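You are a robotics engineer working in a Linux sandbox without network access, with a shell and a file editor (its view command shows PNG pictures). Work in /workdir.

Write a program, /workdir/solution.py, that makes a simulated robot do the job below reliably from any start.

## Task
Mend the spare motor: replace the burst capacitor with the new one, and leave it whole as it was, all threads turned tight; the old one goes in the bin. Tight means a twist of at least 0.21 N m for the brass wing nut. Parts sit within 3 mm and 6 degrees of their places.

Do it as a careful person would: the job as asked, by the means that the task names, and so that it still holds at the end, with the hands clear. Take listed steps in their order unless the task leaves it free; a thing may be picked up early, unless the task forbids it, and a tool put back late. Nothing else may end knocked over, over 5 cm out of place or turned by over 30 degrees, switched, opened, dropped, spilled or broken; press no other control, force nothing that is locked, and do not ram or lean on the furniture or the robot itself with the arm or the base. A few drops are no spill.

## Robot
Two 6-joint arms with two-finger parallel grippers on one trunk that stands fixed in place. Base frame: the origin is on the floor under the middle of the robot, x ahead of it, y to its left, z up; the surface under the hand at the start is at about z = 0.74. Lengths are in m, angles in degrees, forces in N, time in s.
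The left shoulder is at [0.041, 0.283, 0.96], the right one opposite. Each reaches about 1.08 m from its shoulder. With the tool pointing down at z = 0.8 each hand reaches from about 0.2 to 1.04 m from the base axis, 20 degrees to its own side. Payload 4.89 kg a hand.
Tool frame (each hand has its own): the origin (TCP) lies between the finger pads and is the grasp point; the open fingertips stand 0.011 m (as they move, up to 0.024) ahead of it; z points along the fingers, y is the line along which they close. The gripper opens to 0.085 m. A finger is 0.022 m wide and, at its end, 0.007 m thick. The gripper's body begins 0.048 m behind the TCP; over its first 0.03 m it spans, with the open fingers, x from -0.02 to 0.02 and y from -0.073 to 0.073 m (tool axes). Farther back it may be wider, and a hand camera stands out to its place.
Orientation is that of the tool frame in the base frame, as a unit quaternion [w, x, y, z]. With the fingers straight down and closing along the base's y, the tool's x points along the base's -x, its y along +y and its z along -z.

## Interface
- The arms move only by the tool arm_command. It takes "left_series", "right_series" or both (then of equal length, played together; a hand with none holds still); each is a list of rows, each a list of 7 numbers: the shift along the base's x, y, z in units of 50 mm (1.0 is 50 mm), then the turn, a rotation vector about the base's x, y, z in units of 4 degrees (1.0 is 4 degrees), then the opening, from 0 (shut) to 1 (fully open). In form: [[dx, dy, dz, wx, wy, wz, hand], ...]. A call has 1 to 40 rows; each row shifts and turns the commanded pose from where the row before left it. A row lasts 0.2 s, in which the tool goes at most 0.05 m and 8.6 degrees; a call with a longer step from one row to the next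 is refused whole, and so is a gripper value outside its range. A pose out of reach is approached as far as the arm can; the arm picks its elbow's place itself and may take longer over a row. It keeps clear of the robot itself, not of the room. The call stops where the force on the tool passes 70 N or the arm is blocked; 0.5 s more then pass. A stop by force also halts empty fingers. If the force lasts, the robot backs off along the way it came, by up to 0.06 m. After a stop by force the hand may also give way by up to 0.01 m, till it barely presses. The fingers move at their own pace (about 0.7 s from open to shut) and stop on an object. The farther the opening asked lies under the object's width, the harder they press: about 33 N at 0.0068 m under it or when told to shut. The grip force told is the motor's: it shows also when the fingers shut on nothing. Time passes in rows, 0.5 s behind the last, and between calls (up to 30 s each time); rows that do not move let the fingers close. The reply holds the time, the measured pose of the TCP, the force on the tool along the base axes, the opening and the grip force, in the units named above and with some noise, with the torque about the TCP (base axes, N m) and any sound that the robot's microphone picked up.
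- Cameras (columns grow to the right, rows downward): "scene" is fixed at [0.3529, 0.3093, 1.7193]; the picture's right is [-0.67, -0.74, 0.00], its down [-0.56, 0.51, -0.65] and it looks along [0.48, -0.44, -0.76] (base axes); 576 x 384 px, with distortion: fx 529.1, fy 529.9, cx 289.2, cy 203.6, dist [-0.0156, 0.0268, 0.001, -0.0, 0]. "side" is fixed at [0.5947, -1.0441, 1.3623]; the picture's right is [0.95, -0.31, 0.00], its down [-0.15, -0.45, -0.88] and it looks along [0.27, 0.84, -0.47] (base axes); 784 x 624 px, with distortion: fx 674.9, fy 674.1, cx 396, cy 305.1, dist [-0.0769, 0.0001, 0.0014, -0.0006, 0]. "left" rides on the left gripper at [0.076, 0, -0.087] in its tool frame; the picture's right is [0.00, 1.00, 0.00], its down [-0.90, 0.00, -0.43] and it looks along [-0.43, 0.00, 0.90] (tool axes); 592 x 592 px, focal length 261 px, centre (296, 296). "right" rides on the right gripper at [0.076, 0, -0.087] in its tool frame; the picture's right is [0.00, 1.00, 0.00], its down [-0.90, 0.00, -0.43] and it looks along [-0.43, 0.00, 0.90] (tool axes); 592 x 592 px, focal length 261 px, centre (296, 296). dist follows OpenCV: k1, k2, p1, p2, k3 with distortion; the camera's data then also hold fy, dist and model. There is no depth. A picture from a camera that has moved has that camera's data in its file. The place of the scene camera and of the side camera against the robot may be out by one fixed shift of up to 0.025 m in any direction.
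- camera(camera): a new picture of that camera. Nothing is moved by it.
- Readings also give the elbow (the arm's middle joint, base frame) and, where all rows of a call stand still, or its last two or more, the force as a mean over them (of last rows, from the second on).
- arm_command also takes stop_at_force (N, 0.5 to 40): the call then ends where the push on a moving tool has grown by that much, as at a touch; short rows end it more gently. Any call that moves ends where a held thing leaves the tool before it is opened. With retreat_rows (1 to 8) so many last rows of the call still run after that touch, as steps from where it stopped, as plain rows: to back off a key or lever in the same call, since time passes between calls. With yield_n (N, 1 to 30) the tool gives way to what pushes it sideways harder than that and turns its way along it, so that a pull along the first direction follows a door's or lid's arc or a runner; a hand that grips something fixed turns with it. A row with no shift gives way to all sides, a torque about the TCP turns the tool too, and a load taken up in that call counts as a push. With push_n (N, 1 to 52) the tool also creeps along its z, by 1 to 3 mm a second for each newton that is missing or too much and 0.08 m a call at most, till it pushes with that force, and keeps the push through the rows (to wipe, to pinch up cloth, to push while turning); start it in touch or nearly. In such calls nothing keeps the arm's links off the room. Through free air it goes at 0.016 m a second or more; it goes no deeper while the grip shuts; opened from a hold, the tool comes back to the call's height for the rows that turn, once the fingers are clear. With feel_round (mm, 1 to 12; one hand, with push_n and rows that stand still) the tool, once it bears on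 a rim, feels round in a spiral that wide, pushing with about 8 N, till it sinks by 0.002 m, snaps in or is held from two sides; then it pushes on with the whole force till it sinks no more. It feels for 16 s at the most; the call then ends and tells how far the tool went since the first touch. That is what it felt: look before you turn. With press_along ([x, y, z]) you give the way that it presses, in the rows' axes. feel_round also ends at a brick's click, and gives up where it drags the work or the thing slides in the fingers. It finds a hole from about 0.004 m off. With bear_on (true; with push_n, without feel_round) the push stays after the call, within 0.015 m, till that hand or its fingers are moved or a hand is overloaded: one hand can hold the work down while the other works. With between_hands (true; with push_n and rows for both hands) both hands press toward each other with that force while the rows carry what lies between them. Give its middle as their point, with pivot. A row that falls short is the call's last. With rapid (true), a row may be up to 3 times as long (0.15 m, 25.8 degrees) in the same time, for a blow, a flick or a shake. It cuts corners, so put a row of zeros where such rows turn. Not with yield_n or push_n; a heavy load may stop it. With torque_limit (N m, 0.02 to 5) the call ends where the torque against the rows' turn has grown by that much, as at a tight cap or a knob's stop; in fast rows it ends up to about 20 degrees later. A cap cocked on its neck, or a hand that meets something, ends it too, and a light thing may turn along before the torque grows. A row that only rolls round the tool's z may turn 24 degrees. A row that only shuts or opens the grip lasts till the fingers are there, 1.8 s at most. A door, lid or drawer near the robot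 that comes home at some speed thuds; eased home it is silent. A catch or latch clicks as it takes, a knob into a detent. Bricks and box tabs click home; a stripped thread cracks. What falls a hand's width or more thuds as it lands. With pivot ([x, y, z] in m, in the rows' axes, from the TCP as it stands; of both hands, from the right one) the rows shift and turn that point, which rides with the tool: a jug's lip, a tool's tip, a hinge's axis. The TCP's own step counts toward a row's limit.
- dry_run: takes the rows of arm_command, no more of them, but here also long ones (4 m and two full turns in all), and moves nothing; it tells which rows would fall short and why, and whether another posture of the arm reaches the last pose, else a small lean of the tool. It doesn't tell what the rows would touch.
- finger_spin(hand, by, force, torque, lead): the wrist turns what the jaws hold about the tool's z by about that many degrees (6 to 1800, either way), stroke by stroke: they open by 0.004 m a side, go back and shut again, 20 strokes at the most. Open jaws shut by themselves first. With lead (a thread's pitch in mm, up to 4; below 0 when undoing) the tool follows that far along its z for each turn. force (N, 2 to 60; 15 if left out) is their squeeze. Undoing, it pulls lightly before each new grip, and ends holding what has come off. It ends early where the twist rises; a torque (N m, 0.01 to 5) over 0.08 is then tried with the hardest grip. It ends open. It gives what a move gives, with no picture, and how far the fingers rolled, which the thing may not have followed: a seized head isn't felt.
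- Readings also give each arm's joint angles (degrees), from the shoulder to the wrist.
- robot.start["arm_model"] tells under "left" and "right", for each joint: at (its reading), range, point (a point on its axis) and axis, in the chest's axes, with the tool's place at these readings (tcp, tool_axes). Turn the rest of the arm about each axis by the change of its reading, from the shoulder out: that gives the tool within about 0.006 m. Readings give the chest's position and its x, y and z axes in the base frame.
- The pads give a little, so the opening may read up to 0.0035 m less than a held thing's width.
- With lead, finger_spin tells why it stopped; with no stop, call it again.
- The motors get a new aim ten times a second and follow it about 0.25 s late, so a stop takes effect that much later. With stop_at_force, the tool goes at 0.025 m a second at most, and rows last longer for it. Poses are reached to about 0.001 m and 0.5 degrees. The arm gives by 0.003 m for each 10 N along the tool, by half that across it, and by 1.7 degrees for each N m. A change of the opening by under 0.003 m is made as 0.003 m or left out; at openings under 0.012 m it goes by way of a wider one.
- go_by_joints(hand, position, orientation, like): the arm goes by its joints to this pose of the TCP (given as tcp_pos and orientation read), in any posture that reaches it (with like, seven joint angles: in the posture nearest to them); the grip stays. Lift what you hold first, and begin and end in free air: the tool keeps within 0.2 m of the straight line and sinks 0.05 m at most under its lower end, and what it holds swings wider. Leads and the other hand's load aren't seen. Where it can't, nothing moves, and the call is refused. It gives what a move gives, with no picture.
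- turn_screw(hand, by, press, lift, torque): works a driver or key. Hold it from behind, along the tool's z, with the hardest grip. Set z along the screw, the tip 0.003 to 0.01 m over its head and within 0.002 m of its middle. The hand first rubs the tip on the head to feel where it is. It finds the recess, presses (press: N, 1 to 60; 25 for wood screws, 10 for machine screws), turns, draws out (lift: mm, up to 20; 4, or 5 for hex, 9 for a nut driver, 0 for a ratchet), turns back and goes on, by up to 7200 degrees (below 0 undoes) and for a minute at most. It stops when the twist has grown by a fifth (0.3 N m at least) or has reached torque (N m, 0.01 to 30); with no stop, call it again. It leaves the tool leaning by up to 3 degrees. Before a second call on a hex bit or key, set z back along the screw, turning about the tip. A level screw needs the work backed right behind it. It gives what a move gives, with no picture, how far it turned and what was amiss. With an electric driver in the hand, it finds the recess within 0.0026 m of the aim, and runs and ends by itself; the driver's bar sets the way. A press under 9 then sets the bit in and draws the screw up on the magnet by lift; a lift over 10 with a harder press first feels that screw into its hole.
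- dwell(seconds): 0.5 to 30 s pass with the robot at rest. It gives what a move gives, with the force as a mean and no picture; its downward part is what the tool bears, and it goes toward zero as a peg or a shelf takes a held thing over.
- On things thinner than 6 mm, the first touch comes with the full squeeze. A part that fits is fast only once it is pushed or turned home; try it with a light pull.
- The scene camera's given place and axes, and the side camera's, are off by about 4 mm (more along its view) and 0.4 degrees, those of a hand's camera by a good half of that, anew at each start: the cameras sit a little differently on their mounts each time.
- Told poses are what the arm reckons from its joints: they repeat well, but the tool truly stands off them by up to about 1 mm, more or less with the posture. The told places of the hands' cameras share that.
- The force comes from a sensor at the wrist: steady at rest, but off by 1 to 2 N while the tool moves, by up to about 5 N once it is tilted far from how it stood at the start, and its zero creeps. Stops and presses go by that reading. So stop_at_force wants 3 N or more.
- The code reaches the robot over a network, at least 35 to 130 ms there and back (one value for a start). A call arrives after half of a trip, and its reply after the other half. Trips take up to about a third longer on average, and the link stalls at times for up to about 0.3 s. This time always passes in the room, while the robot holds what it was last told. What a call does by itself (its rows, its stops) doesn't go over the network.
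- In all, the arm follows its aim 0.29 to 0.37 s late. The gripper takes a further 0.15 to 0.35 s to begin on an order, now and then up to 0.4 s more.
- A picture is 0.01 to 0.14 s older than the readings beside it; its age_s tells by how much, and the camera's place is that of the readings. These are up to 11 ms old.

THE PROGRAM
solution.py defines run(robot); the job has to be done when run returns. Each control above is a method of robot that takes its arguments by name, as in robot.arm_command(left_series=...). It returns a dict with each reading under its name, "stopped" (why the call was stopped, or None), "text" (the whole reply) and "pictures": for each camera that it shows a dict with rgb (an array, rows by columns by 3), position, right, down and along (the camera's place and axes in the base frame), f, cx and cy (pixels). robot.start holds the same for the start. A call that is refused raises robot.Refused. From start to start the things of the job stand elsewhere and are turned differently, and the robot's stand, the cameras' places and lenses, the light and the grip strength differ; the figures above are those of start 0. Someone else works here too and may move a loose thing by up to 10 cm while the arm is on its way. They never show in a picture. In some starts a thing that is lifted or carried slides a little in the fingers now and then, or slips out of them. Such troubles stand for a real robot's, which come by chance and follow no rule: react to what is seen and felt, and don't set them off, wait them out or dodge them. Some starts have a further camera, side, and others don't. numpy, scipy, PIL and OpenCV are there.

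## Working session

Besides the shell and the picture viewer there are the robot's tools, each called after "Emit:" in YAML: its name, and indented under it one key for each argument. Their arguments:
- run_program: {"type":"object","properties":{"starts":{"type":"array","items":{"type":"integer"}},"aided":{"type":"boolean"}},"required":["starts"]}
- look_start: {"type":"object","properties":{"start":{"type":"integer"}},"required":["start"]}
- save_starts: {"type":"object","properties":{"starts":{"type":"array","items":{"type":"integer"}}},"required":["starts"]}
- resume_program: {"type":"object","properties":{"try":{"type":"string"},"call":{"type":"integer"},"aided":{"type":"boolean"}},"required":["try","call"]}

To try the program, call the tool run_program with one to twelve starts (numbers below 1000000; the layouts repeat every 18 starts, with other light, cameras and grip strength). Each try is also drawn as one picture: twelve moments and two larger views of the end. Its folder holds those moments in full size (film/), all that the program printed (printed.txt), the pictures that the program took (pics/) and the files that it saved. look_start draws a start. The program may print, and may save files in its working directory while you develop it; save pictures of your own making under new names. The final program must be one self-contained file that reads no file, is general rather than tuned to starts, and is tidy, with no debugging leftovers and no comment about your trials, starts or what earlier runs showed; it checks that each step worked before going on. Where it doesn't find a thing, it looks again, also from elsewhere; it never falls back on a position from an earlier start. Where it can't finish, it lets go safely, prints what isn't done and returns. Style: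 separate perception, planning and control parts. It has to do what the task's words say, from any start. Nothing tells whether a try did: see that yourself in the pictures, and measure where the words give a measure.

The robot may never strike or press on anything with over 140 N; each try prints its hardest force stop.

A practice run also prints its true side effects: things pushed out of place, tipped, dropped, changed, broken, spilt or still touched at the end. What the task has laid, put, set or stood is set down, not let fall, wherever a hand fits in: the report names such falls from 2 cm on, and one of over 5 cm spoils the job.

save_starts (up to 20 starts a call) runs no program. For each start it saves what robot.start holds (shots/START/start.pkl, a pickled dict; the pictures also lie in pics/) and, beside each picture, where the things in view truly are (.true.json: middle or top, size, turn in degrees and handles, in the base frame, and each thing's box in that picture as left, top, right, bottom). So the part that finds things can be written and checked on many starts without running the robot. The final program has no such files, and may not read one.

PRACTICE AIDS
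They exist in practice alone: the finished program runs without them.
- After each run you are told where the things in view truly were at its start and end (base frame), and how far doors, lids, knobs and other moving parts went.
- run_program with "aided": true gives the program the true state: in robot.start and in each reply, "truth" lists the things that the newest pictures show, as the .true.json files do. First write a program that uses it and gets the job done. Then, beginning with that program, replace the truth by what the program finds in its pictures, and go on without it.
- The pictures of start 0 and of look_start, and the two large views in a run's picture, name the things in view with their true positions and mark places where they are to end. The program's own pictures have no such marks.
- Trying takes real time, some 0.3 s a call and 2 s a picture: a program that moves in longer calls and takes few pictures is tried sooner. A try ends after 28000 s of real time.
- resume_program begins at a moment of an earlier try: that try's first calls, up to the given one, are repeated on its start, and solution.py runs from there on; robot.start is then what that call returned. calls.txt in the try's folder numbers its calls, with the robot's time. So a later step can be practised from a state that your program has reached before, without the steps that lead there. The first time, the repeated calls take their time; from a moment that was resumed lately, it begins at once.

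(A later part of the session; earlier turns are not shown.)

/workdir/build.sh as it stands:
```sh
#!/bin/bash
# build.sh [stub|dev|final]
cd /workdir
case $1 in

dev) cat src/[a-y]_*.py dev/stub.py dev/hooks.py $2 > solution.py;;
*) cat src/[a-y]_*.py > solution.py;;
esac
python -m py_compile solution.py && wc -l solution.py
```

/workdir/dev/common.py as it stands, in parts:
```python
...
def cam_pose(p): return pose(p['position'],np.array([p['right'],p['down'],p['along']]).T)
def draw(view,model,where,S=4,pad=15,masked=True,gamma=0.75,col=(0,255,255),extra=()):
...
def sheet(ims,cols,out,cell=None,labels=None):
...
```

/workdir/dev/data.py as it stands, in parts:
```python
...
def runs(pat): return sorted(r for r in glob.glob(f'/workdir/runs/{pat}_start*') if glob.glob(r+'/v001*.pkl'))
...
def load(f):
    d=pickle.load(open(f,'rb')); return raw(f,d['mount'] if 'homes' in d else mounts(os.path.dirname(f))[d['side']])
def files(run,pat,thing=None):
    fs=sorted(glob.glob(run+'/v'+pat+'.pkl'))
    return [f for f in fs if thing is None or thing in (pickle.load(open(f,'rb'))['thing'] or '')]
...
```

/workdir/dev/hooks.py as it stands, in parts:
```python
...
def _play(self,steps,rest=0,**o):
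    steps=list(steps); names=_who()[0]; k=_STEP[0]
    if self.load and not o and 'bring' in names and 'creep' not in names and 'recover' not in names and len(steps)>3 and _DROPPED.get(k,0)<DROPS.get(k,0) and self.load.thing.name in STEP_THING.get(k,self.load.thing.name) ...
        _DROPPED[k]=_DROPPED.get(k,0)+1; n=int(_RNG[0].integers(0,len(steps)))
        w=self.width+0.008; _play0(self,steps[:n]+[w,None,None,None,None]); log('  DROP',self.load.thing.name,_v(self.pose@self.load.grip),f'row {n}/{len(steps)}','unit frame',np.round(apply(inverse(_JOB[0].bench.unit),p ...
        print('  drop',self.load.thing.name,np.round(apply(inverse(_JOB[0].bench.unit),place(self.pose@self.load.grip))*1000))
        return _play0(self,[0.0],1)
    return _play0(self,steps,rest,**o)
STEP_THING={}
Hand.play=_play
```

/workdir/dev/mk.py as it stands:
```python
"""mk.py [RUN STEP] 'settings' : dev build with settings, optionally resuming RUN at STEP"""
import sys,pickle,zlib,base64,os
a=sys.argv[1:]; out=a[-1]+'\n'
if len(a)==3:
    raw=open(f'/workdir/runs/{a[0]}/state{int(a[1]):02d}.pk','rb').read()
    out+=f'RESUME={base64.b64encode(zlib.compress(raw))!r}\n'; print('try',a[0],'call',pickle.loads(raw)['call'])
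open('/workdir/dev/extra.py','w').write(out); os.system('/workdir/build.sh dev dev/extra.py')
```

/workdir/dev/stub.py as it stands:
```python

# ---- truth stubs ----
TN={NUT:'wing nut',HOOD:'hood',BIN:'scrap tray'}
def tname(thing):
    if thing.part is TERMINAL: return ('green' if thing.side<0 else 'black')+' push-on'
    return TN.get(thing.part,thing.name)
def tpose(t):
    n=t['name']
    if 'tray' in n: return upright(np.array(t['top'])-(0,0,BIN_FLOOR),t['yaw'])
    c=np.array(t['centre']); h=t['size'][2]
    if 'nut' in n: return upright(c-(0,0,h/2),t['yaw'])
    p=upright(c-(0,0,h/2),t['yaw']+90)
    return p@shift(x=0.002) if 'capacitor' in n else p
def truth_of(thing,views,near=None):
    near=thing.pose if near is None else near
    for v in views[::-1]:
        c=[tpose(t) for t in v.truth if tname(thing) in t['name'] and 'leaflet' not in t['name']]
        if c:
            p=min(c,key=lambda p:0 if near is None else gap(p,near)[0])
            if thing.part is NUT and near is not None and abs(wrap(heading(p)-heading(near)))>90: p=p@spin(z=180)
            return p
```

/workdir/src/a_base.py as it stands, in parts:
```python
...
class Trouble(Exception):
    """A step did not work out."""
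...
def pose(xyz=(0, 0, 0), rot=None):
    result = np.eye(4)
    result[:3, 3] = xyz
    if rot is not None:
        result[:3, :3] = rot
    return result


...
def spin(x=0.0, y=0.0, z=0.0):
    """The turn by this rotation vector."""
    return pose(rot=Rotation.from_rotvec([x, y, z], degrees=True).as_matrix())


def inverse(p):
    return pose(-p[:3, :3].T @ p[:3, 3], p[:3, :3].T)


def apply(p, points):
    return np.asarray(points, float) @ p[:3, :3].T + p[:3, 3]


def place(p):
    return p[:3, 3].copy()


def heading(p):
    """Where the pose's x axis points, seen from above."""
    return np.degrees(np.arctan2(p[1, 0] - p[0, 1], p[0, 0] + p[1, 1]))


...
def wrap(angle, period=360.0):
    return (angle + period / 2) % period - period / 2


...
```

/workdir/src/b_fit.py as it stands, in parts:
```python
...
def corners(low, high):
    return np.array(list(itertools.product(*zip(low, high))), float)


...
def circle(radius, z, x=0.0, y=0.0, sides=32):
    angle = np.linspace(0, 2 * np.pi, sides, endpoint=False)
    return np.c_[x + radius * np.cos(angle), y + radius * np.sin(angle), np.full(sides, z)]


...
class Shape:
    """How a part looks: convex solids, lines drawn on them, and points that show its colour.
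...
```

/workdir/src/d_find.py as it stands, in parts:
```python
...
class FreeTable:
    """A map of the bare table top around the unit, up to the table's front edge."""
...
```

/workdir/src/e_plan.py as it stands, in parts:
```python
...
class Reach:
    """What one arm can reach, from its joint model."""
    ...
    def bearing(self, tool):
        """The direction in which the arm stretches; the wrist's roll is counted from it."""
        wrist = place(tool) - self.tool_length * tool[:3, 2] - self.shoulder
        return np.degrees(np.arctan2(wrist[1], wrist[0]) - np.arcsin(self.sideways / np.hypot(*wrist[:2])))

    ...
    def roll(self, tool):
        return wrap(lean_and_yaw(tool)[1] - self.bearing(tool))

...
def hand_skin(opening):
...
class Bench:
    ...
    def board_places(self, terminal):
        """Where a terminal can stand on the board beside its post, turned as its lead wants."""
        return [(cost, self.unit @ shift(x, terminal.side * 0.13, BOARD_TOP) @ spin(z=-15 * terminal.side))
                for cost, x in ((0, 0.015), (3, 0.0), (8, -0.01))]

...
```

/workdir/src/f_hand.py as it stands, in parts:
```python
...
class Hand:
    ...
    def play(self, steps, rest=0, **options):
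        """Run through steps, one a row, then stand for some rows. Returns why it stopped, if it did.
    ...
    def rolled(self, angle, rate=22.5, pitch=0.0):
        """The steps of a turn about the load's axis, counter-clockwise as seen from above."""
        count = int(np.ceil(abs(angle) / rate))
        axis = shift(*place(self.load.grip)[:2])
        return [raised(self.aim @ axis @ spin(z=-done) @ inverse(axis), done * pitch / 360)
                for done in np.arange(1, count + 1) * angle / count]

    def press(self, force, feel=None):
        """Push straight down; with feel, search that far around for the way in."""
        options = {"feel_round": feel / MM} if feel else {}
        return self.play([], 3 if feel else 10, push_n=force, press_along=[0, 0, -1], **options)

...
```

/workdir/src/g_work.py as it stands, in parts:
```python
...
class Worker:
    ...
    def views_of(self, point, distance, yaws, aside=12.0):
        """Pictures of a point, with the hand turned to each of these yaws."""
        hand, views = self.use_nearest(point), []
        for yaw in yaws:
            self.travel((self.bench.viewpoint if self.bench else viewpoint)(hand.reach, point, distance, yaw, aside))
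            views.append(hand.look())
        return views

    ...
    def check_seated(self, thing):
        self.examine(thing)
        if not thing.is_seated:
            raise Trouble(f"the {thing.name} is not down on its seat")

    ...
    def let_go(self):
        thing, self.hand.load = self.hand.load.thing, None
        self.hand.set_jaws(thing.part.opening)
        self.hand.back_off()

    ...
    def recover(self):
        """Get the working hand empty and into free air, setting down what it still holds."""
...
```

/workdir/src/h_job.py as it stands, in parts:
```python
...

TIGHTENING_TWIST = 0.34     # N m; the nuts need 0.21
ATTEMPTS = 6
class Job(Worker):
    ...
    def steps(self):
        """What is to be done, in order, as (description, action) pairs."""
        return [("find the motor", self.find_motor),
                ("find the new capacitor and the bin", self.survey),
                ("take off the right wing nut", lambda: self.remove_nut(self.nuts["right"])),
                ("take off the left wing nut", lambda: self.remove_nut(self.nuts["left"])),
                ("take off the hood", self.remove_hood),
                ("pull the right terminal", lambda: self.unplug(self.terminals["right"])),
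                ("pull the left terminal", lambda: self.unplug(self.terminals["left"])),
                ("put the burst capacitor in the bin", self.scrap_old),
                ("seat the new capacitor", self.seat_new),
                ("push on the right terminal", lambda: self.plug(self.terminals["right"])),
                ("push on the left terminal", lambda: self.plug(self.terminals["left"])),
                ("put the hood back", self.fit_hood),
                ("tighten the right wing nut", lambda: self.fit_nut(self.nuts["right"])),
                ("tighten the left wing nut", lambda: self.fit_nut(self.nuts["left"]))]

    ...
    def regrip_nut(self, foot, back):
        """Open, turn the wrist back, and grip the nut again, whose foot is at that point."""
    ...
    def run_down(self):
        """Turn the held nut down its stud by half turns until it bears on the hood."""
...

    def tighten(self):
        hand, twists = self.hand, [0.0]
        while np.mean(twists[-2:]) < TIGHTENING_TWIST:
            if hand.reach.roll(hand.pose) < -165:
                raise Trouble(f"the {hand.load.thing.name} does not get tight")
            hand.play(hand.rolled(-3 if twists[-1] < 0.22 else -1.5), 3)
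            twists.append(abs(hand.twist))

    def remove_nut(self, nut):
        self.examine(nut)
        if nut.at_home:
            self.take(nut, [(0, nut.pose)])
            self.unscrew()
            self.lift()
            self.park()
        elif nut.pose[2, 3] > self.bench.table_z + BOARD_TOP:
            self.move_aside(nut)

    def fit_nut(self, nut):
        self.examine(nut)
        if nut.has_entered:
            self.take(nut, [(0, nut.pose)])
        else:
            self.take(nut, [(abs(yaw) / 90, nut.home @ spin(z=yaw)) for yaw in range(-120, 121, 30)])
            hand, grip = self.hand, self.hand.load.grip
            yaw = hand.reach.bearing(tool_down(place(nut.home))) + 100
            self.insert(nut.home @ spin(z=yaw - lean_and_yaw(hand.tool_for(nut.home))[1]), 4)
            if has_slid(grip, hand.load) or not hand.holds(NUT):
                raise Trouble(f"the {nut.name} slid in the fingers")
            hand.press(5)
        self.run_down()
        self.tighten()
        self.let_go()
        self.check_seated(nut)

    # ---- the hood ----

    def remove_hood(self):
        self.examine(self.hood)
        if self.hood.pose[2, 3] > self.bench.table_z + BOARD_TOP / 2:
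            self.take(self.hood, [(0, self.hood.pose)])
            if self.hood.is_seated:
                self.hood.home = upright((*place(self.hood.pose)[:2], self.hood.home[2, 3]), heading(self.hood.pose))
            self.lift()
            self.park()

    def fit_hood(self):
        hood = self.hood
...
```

```bash
cd /workdir; python - <<'E'
p='src/h_job.py'; s=open(p).read()
a=s.index('    def tighten(self):'); b=s.index('    def remove_nut(self, nut):')
s=s[:a]+'''    def tighten(self):
        """Turn the held nut in small steps until it is tight; tells False if it runs freely instead."""
        hand, twists = self.hand, [0.0]
        while len(twists) < 15 or (len(twists) < 80 and max(twists[-15:]) > 0.12):
            if hand.reach.roll(hand.pose) < -160:
                self.regrip_nut(place(hand.load.thing.pose), 180)
            hand.play(hand.rolled(-3 if twists[-1] < 0.25 else -1.5), 3)
            twists.append(hand.twist)
            if np.mean(twists[-2:]) >= TIGHTENING_TWIST:
                return True
        return False

'''+s[b:]
s=s.replace('''            hand.press(5)
        self.run_down()
        self.tighten()
        self.let_go()
        self.check_seated(nut)
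''','''            hand.press(5)
            self.run_down()
        for _ in range(3):
            if self.tighten():
                self.let_go()
                return self.check_seated(nut)
            self.run_down()
        raise Trouble(f"the {nut.name} does not get tight")

    def go_round(self):
        """Tightening one nut eases the other, so go over them in turn until one hardly gives."""
        for nut in 3 * list(self.nuts.values()):
            before = heading(nut.pose)
            self.fit_nut(nut)
            if abs(wrap(heading(nut.pose) - before, 180)) < 8:
                return
        raise Trouble("the wing nuts do not stay tight")
''')
s=s.replace('''("tighten the left wing nut", lambda: self.fit_nut(self.nuts["left"]))]''','''("tighten the left wing nut", lambda: self.fit_nut(self.nuts["left"])),
                ("check that both wing nuts stay tight", self.go_round)]''')
s=s.replace("TIGHTENING_TWIST = 0.34","TIGHTENING_TWIST = 0.36")
open(p,'w').write(s)
E
python dev/mk.py 020_start15 5 'DROPS={5:3,6:3}; LAST=6; ATTEMPTS=6'
```

```text
1892 solution.py
try 020_start15 call 173
```

Emit:
resume_program:
  try: "020_start15"
  call: 173
  aided: true

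```text
start 15: the program ran to its end; ended at 758 s after 126 calls; force stops 0; side effects: none; picture: runs/023_start15/film.png
truly, at the start (base frame, m): new capacitor middle [0.86, -0.283, 0.789], turned 135.0 degrees; green terminal hood middle [0.855, -0.05, 0.881], turned -90.0 degrees; brass wing nut middle [0.855, 0.006, 0.9], turned -90.0 degrees; brass wing nut middle [0.855, -0.106, 0.9], turned -90.0 degrees; burst capacitor middle [0.853, -0.05, 0.813], turned -90.0 degrees; scrap tray top [0.873, 0.293, 0.744], turned -67.0 degrees; bin middle [0.873, 0.293, 0.765], turned -67.0 degrees
truly, at the end (base frame, m): new capacitor middle [0.865, -0.382, 0.789], turned 7.0 degrees; green terminal hood middle [0.755, -0.32, 0.773], turned -90.0 degrees; black push-on terminal middle [0.855, -0.038, 0.866], turned -90.0 degrees; green push-on terminal middle [0.83, -0.141, 0.765], turned -36.0 degrees; brass wing nut middle [0.725, 0.01, 0.749], turned 0.0 degrees; brass wing nut middle [0.725, -0.11, 0.749], turned 180.0 degrees; burst capacitor middle [0.853, -0.05, 0.813], turned -90.0 degrees; scrap tray top [0.873, 0.293, 0.744], turned -67.0 degrees
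  drop right terminal [ 31. -98. 143.]
  trouble: the right terminal slipped out of the fingers 467
  drop new capacitor [   7. -266.   20.]
  trouble: no hand can take the right terminal there 545
  drop new capacitor [  13. -329.   18.]
  trouble: no hand can take the right terminal there 598
  trouble: no hand can take the right terminal there 648
  trouble: no hand can take the right terminal there 699
  trouble: no hand can take the right terminal there 750
Stopped because no hand can take the right terminal there. Not done: pull the right terminal; pull the left terminal.
```

```bash
cd /workdir; grep -E "DROP|LOOK.*terminal|find.*terminal" runs/023_start15/log.txt | cut -c1-200 | head -8; cat > dev/show.py <<'E'
exec(open('/workdir/dev/data.py').read())
# show.py RUN n1 n2 ... : crops around the middle of these views
run='/workdir/runs/'+sys.argv[1]; ims=[];L=[]
for n in sys.argv[2:]:
    f=glob.glob(f'{run}/v{int(n):03d}*.png')[0]; im=cv2.imread(f)[60:420,116:476]
    ims.append(cv2.resize((255*(im/255.)**0.8).astype(np.uint8),(600,600),interpolation=cv2.INTER_CUBIC)); L.append(os.path.basename(f))
sheet(ims,min(3,len(ims)),'a',labels=L)
E
python dev/show.py 023_start15 1 2
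```

```text
  DROP right terminal [ 885.7 -148.3  884.4] y10.3 t0 row 13/25 unit frame [ 31. -98. 143.]
  LOOK 001_r_unplug-examine right terminal [([0.83, -0.141, 0.765], -36.0, 90)]
  LOOK 002_r_unplug-examine right terminal [([0.83, -0.141, 0.765], -36.0, 90)]
  find right terminal (0.015, 0.015) None [0.15, 0.1, 0.12, 0.12, 0.12, 0.12, 0.16, 0.14, 0.09, 0.09, 0.11, 0.07] 3.5s 
  find right terminal (0.13, 0.13) [ 837.8 -130.1  766. ] y52.5 t92 [0.46, 0.46, 0.46, 0.16, 0.3, 0.15, 0.5, 0.5, 0.5, 0.14, 0.5, 0.14, 0.0, 0.62] 8.6s ERR [0.3 0.4 0.5] -1.5
  LOOK 003_r_unplug-examine right terminal [([0.83, -0.141, 0.765], -36.0, 90)]
  LOOK 004_r_unplug-examine right terminal [([0.83, -0.141, 0.765], -36.0, 90)]
  find right terminal (0.015, 0.015) [ 837.8 -130.5  766.2] y52.4 t95 [0.48, 0.48, 0.48, 0.46, 0.46, 0.47, 0.59, 0.58, 0.59, 0.49, 0.49, 0.49] 4.8s ERR [0.2 0.  0.1] -1.6
```

View /workdir/v/a.png

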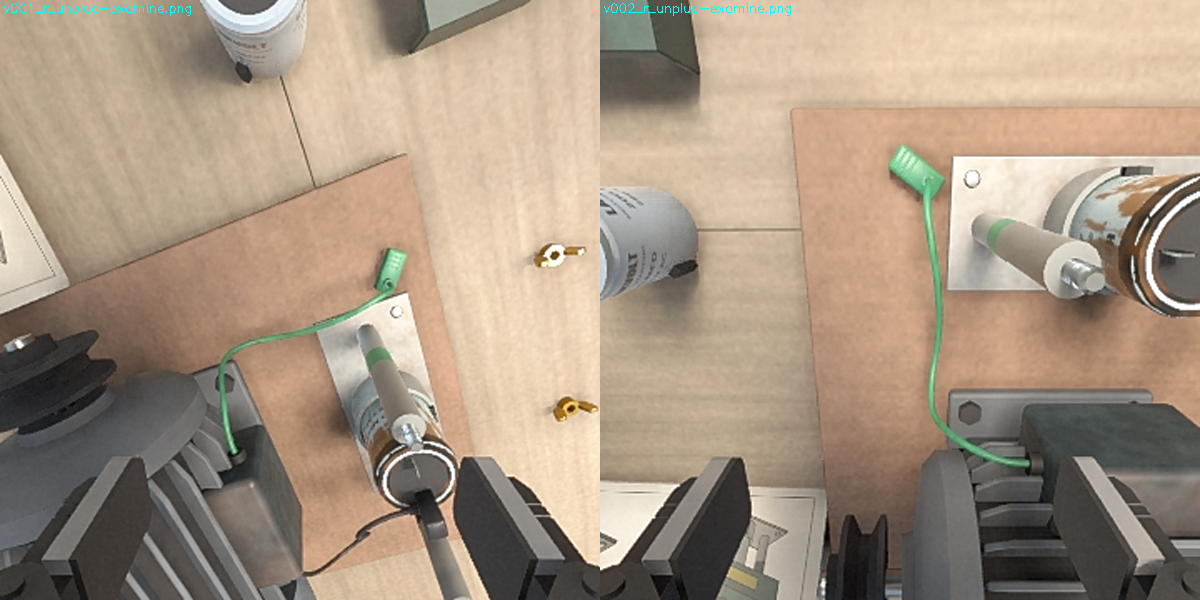

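```bash
cd /workdir; sed -i "s/n=int(_RNG\[0\].integers(0,len(steps)))/n=int((FRACS.pop(0) if FRACS else _RNG[0].random())*len(steps))/; s/^STEP_THING={}/STEP_THING={5:'right terminal',6:'left terminal'}; FRACS=[]/" dev/hooks.py; cat > dev/x_term.txt <<'E'
DROPS={5:1,6:1}; LAST=6
def _unplug(self,t,f=Job.unplug):
    try: f(self,t)
    except Trouble:
        self.recover(); vs=self.views_of(apply(self.bench.unit,(0.02,t.side*0.06,0.06)),0.25,(-70*t.side,0))
        for v in vs[-1:]:
            for q in v.truth:
                if tname(t) in q['name']: print('  ->',t.name,np.round(apply(inverse(self.bench.unit),q['centre'])*1000),'yaw',q['yaw'],'tilt',q['tilt'])
        t.pose=self.bench.board_places(t)[0][1]
Job.unplug=_unplug
E
python dev/mk.py 020_start15 5 "$(cat dev/x_term.txt)
FRACS=[0.0,0.15]"
```

```text
1902 solution.py
try 020_start15 call 173
```

Emit:
resume_program:
  try: "020_start15"
  call: 173
  aided: true

```text
start 15: the program ran to its end; ended at 512 s after 26 calls; force stops 0; side effects: none; picture: runs/024_start15/film.png
truly, at the start (base frame, m): new capacitor middle [0.86, -0.283, 0.789], turned 135.0 degrees; green terminal hood middle [0.855, -0.05, 0.881], turned -90.0 degrees; brass wing nut middle [0.855, 0.006, 0.9], turned -90.0 degrees; brass wing nut middle [0.855, -0.106, 0.9], turned -90.0 degrees; burst capacitor middle [0.853, -0.05, 0.813], turned -90.0 degrees; scrap tray top [0.873, 0.293, 0.744], turned -67.0 degrees; bin middle [0.873, 0.293, 0.765], turned -67.0 degrees
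truly, at the end (base frame, m): new capacitor middle [0.86, -0.283, 0.789], turned 135.0 degrees; green terminal hood middle [0.755, -0.32, 0.773], turned -90.0 degrees; black push-on terminal middle [0.867, -0.039, 0.865], turned -87.0 degrees; green push-on terminal middle [0.855, -0.062, 0.867], turned -88.0 degrees; brass wing nut middle [0.725, 0.01, 0.749], turned 0.0 degrees; brass wing nut middle [0.725, -0.11, 0.749], turned 180.0 degrees; burst capacitor middle [0.853, -0.05, 0.813], turned -90.0 degrees; scrap tray top [0.873, 0.293, 0.744], turned -67.0 degrees
  drop right terminal [ -0. -12. 128.]
  trouble: the right terminal slipped out of the fingers 463
  -> right terminal [  0. -12. 126.] yaw -88.0 tilt 0
  drop left terminal [ 11.  17. 148.]
  trouble: the left terminal slipped out of the fingers 497
  -> left terminal [ 12.  11. 124.] yaw -87.0 tilt 1
```

```bash
cd /workdir; python dev/mk.py 020_start15 5 "$(cat dev/x_term.txt)
FRACS=[0.25,0.35]"
```

```text
1902 solution.py
try 020_start15 call 173
```

Emit:
resume_program:
  try: "020_start15"
  call: 173
  aided: true

```text
start 15: the program ran to its end; ended at 518 s after 28 calls; force stops 0; side effects: none; picture: runs/025_start15/film.png
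truly, at the start (base frame, m): new capacitor middle [0.86, -0.283, 0.789], turned 135.0 degrees; green terminal hood middle [0.855, -0.05, 0.881], turned -90.0 degrees; brass wing nut middle [0.855, 0.006, 0.9], turned -90.0 degrees; brass wing nut middle [0.855, -0.106, 0.9], turned -90.0 degrees; burst capacitor middle [0.853, -0.05, 0.813], turned -90.0 degrees; scrap tray top [0.873, 0.293, 0.744], turned -67.0 degrees; bin middle [0.873, 0.293, 0.765], turned -67.0 degrees
truly, at the end (base frame, m): new capacitor middle [0.86, -0.283, 0.789], turned 135.0 degrees; green terminal hood middle [0.755, -0.32, 0.773], turned -90.0 degrees; black push-on terminal middle [0.836, -0.01, 0.769], turned -118.0 degrees; green push-on terminal middle [0.88, -0.073, 0.861], turned -92.0 degrees; brass wing nut middle [0.725, 0.01, 0.749], turned 0.0 degrees; brass wing nut middle [0.725, -0.11, 0.749], turned 180.0 degrees; burst capacitor middle [0.853, -0.05, 0.813], turned -90.0 degrees; scrap tray top [0.873, 0.293, 0.744], turned -67.0 degrees
  drop right terminal [ 35. -30. 147.]
  trouble: the right terminal slipped out of the fingers 467
  -> right terminal [ 25. -23. 120.] yaw -92.0 tilt 24
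  drop left terminal [ 37.  53. 148.]
  trouble: the left terminal slipped out of the fingers 503
  -> left terminal [-19.  40.  28.] yaw -118.0 tilt 90
```

```bash
cd /workdir; python dev/mk.py 020_start15 5 "$(cat dev/x_term.txt)
FRACS=[0.42,0.7]"
```

```text
1902 solution.py
try 020_start15 call 173
```

Emit:
resume_program:
  try: "020_start15"
  call: 173
  aided: true

```text
start 15: the program ran to its end; ended at 519 s after 27 calls; force stops 0; side effects: none; picture: runs/026_start15/film.png
truly, at the start (base frame, m): new capacitor middle [0.86, -0.283, 0.789], turned 135.0 degrees; green terminal hood middle [0.855, -0.05, 0.881], turned -90.0 degrees; brass wing nut middle [0.855, 0.006, 0.9], turned -90.0 degrees; brass wing nut middle [0.855, -0.106, 0.9], turned -90.0 degrees; burst capacitor middle [0.853, -0.05, 0.813], turned -90.0 degrees; scrap tray top [0.873, 0.293, 0.744], turned -67.0 degrees; bin middle [0.873, 0.293, 0.765], turned -67.0 degrees
truly, at the end (base frame, m): new capacitor middle [0.86, -0.283, 0.789], turned 135.0 degrees; green terminal hood middle [0.755, -0.32, 0.773], turned -90.0 degrees; black push-on terminal middle [0.833, 0.057, 0.765], turned -142.0 degrees; green push-on terminal middle [0.852, -0.093, 0.769], turned -83.0 degrees; brass wing nut middle [0.725, 0.01, 0.749], turned 0.0 degrees; brass wing nut middle [0.725, -0.11, 0.749], turned 180.0 degrees; burst capacitor middle [0.853, -0.05, 0.813], turned -90.0 degrees; scrap tray top [0.873, 0.293, 0.744], turned -67.0 degrees
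  drop right terminal [ 35. -70. 147.]
  trouble: the right terminal slipped out of the fingers 466
  -> right terminal [ -2. -43.  28.] yaw -83.0 tilt 90
  drop left terminal [ 15. 130. 127.]
  trouble: the left terminal slipped out of the fingers 504
  -> left terminal [-22. 107.  24.] yaw -142.0 tilt 90
```

```bash
cd /workdir; cat > dev/t21.py <<'E'
exec(open('/workdir/dev/data.py').read())
v=load(files('/workdir/runs/023_start15','002*')[0]); U=v.d['unit']
S=Shape([corners((-32,-74,20),(32,74,23))])
ims=[draw(v,S,U,3,pad=40)]
v=load(files('/workdir/runs/026_start15','002*')[0]); ims.append(draw(v,S,U,3,pad=40))
for run in runs('019')+runs('017')[:6]:
    vs=[load(f) for f in files(run,'*survey-overview')][:4]
    if len(vs)<4: continue
    U=vs[0].d['unit']; F=FreeTable(vs,U); bare=F.distance>0
    far=[np.flatnonzero(bare[:,c]).max()*5-350 if bare[:,c].any() else -999 for c in range(20,80,8)]
    near=[np.flatnonzero(bare[:,c]).min()*5-350 if bare[:,c].any() else -999 for c in (40,120,170)]
    lf=[t for x in vs for t in x.truth if 'leaflet' in t['name']]
    print(run[14:],far,near,lf and (np.round(apply(inverse(U),lf[0]['centre'])*1000),lf[0]['yaw'],lf[0]['size']))
sheet(ims,2,'a',(700,560))
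E
python dev/t21.py
```

```text
019_start0 [np.int64(145), np.int64(145), np.int64(145), np.int64(145), np.int64(145), np.int64(145), np.int64(145), np.int64(145)] [np.int64(-190), np.int64(-185), np.int64(-185)] (array([ 242., -373.,  133.]), -90.0, [0.42, 0.193, 0.265])
019_start1 [np.int64(145), np.int64(145), np.int64(145), np.int64(145), np.int64(145), np.int64(145), np.int64(145), np.int64(145)] [np.int64(-190), np.int64(-185), np.int64(-185)] (array([ 226., -385.,  132.]), -88.0, [0.42, 0.193, 0.265])
019_start11 [np.int64(110), np.int64(115), np.int64(125), np.int64(130), np.int64(135), np.int64(140), np.int64(145), np.int64(145)] [np.int64(-190), np.int64(-185), np.int64(-185)] (array([ 223., -377.,  133.]), -97.0, [0.42, 0.193, 0.265])
019_start15 [np.int64(145), np.int64(145), np.int64(145), np.int64(145), np.int64(145), np.int64(145), np.int64(145), np.int64(145)] [np.int64(-190), np.int64(-185), np.int64(-185)] (array([ 267., -363.,  132.]), -92.0, [0.42, 0.193, 0.265])
019_start5 [np.int64(135), np.int64(135), np.int64(145), np.int64(145), np.int64(145), np.int64(145), np.int64(145), np.int64(145)] [np.int64(-190), np.int64(-185), np.int64(-185)] (array([ 235., -370.,  133.]), -95.0, [0.42, 0.193, 0.265])
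019_start8 [np.int64(145), np.int64(145), np.int64(145), np.int64(145), np.int64(145), np.int64(145), np.int64(145), np.int64(145)] [np.int64(-190), np.int64(-185), np.int64(-185)] (array([ 250., -381.,  133.]), -84.0, [0.42, 0.193, 0.265])
```

View /workdir/v/a.png

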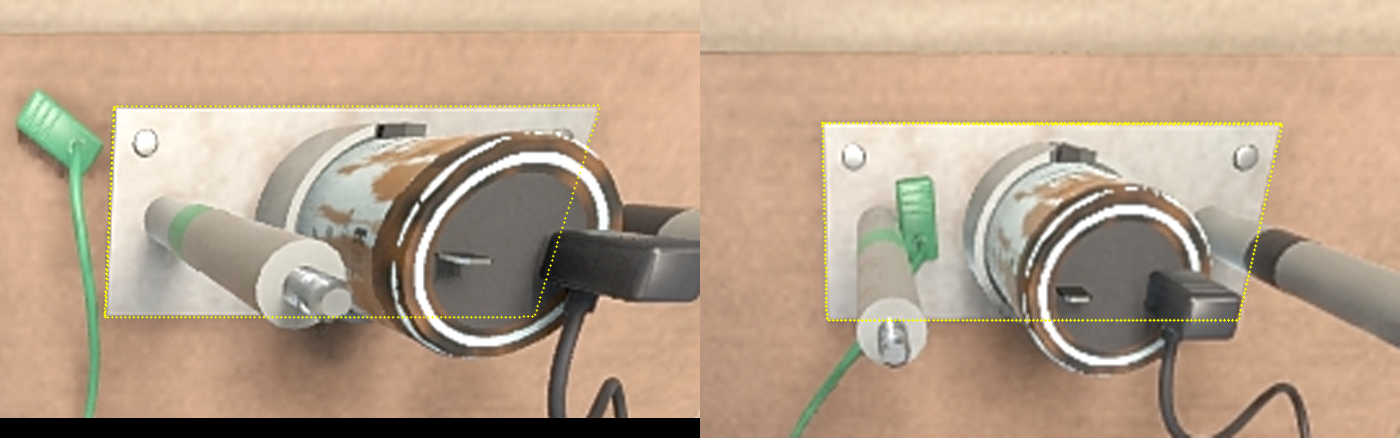

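```bash
cd /workdir; cat > dev/t22.py <<'E'
exec(open('/workdir/dev/common.py').read())
s=pickle.load(open('/workdir/shots/0/start.pkl','rb')); p=s['pictures']['side']; print(p.keys())
im=cv2.resize(np.ascontiguousarray(p['rgb'][:,:,::-1]),None,fx=2,fy=2,interpolation=cv2.INTER_CUBIC); C=cam_pose(p)
def px(P):
    q=cv2.projectPoints(apply(inverse(C),np.atleast_2d(P)),np.zeros(3),np.zeros(3),np.array([[p['f'],0,p['cx']],[0,p['fy'],p['cy']],[0,0,1.]]),np.array(p['dist'],float))[0][:,0]; return (q*2).astype(int)
for side in ('left','right'):
    r=Reach(s,side); w,x,y,z=s[side+'_orientation']; T=pose(s[side+'_tcp_pos'],Rotation.from_quat([x,y,z,w]).as_matrix())
    left=spin(z=r.bearing(T))[:3,1]; out=np.cross(T[:3,2],left); wr=place(T)-r.tool_length*T[:3,2]
    for P in (wr,wr-0.1*out,wr-0.1*out-r.sideways*left):
        R=int(2*p['f']*0.06/apply(inverse(C),P)[2]); cv2.circle(im,tuple(px(P)[0]),R,(0,255,255),1); cv2.circle(im,tuple(px(P)[0]),3,(0,0,255),-1)
    if side=='right':
        for q in px(apply(T,hand_skin(0.085))[::3]): cv2.circle(im,tuple(q),0,(0,255,0),-1)
cv2.imwrite('/workdir/v/a.png',im[:800,:1300])
E
python dev/t22.py
```

```text
dict_keys(['position', 'right', 'down', 'along', 'f', 'cx', 'cy', 'fy', 'dist', 'model', 'age_s', 'rgb'])
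```

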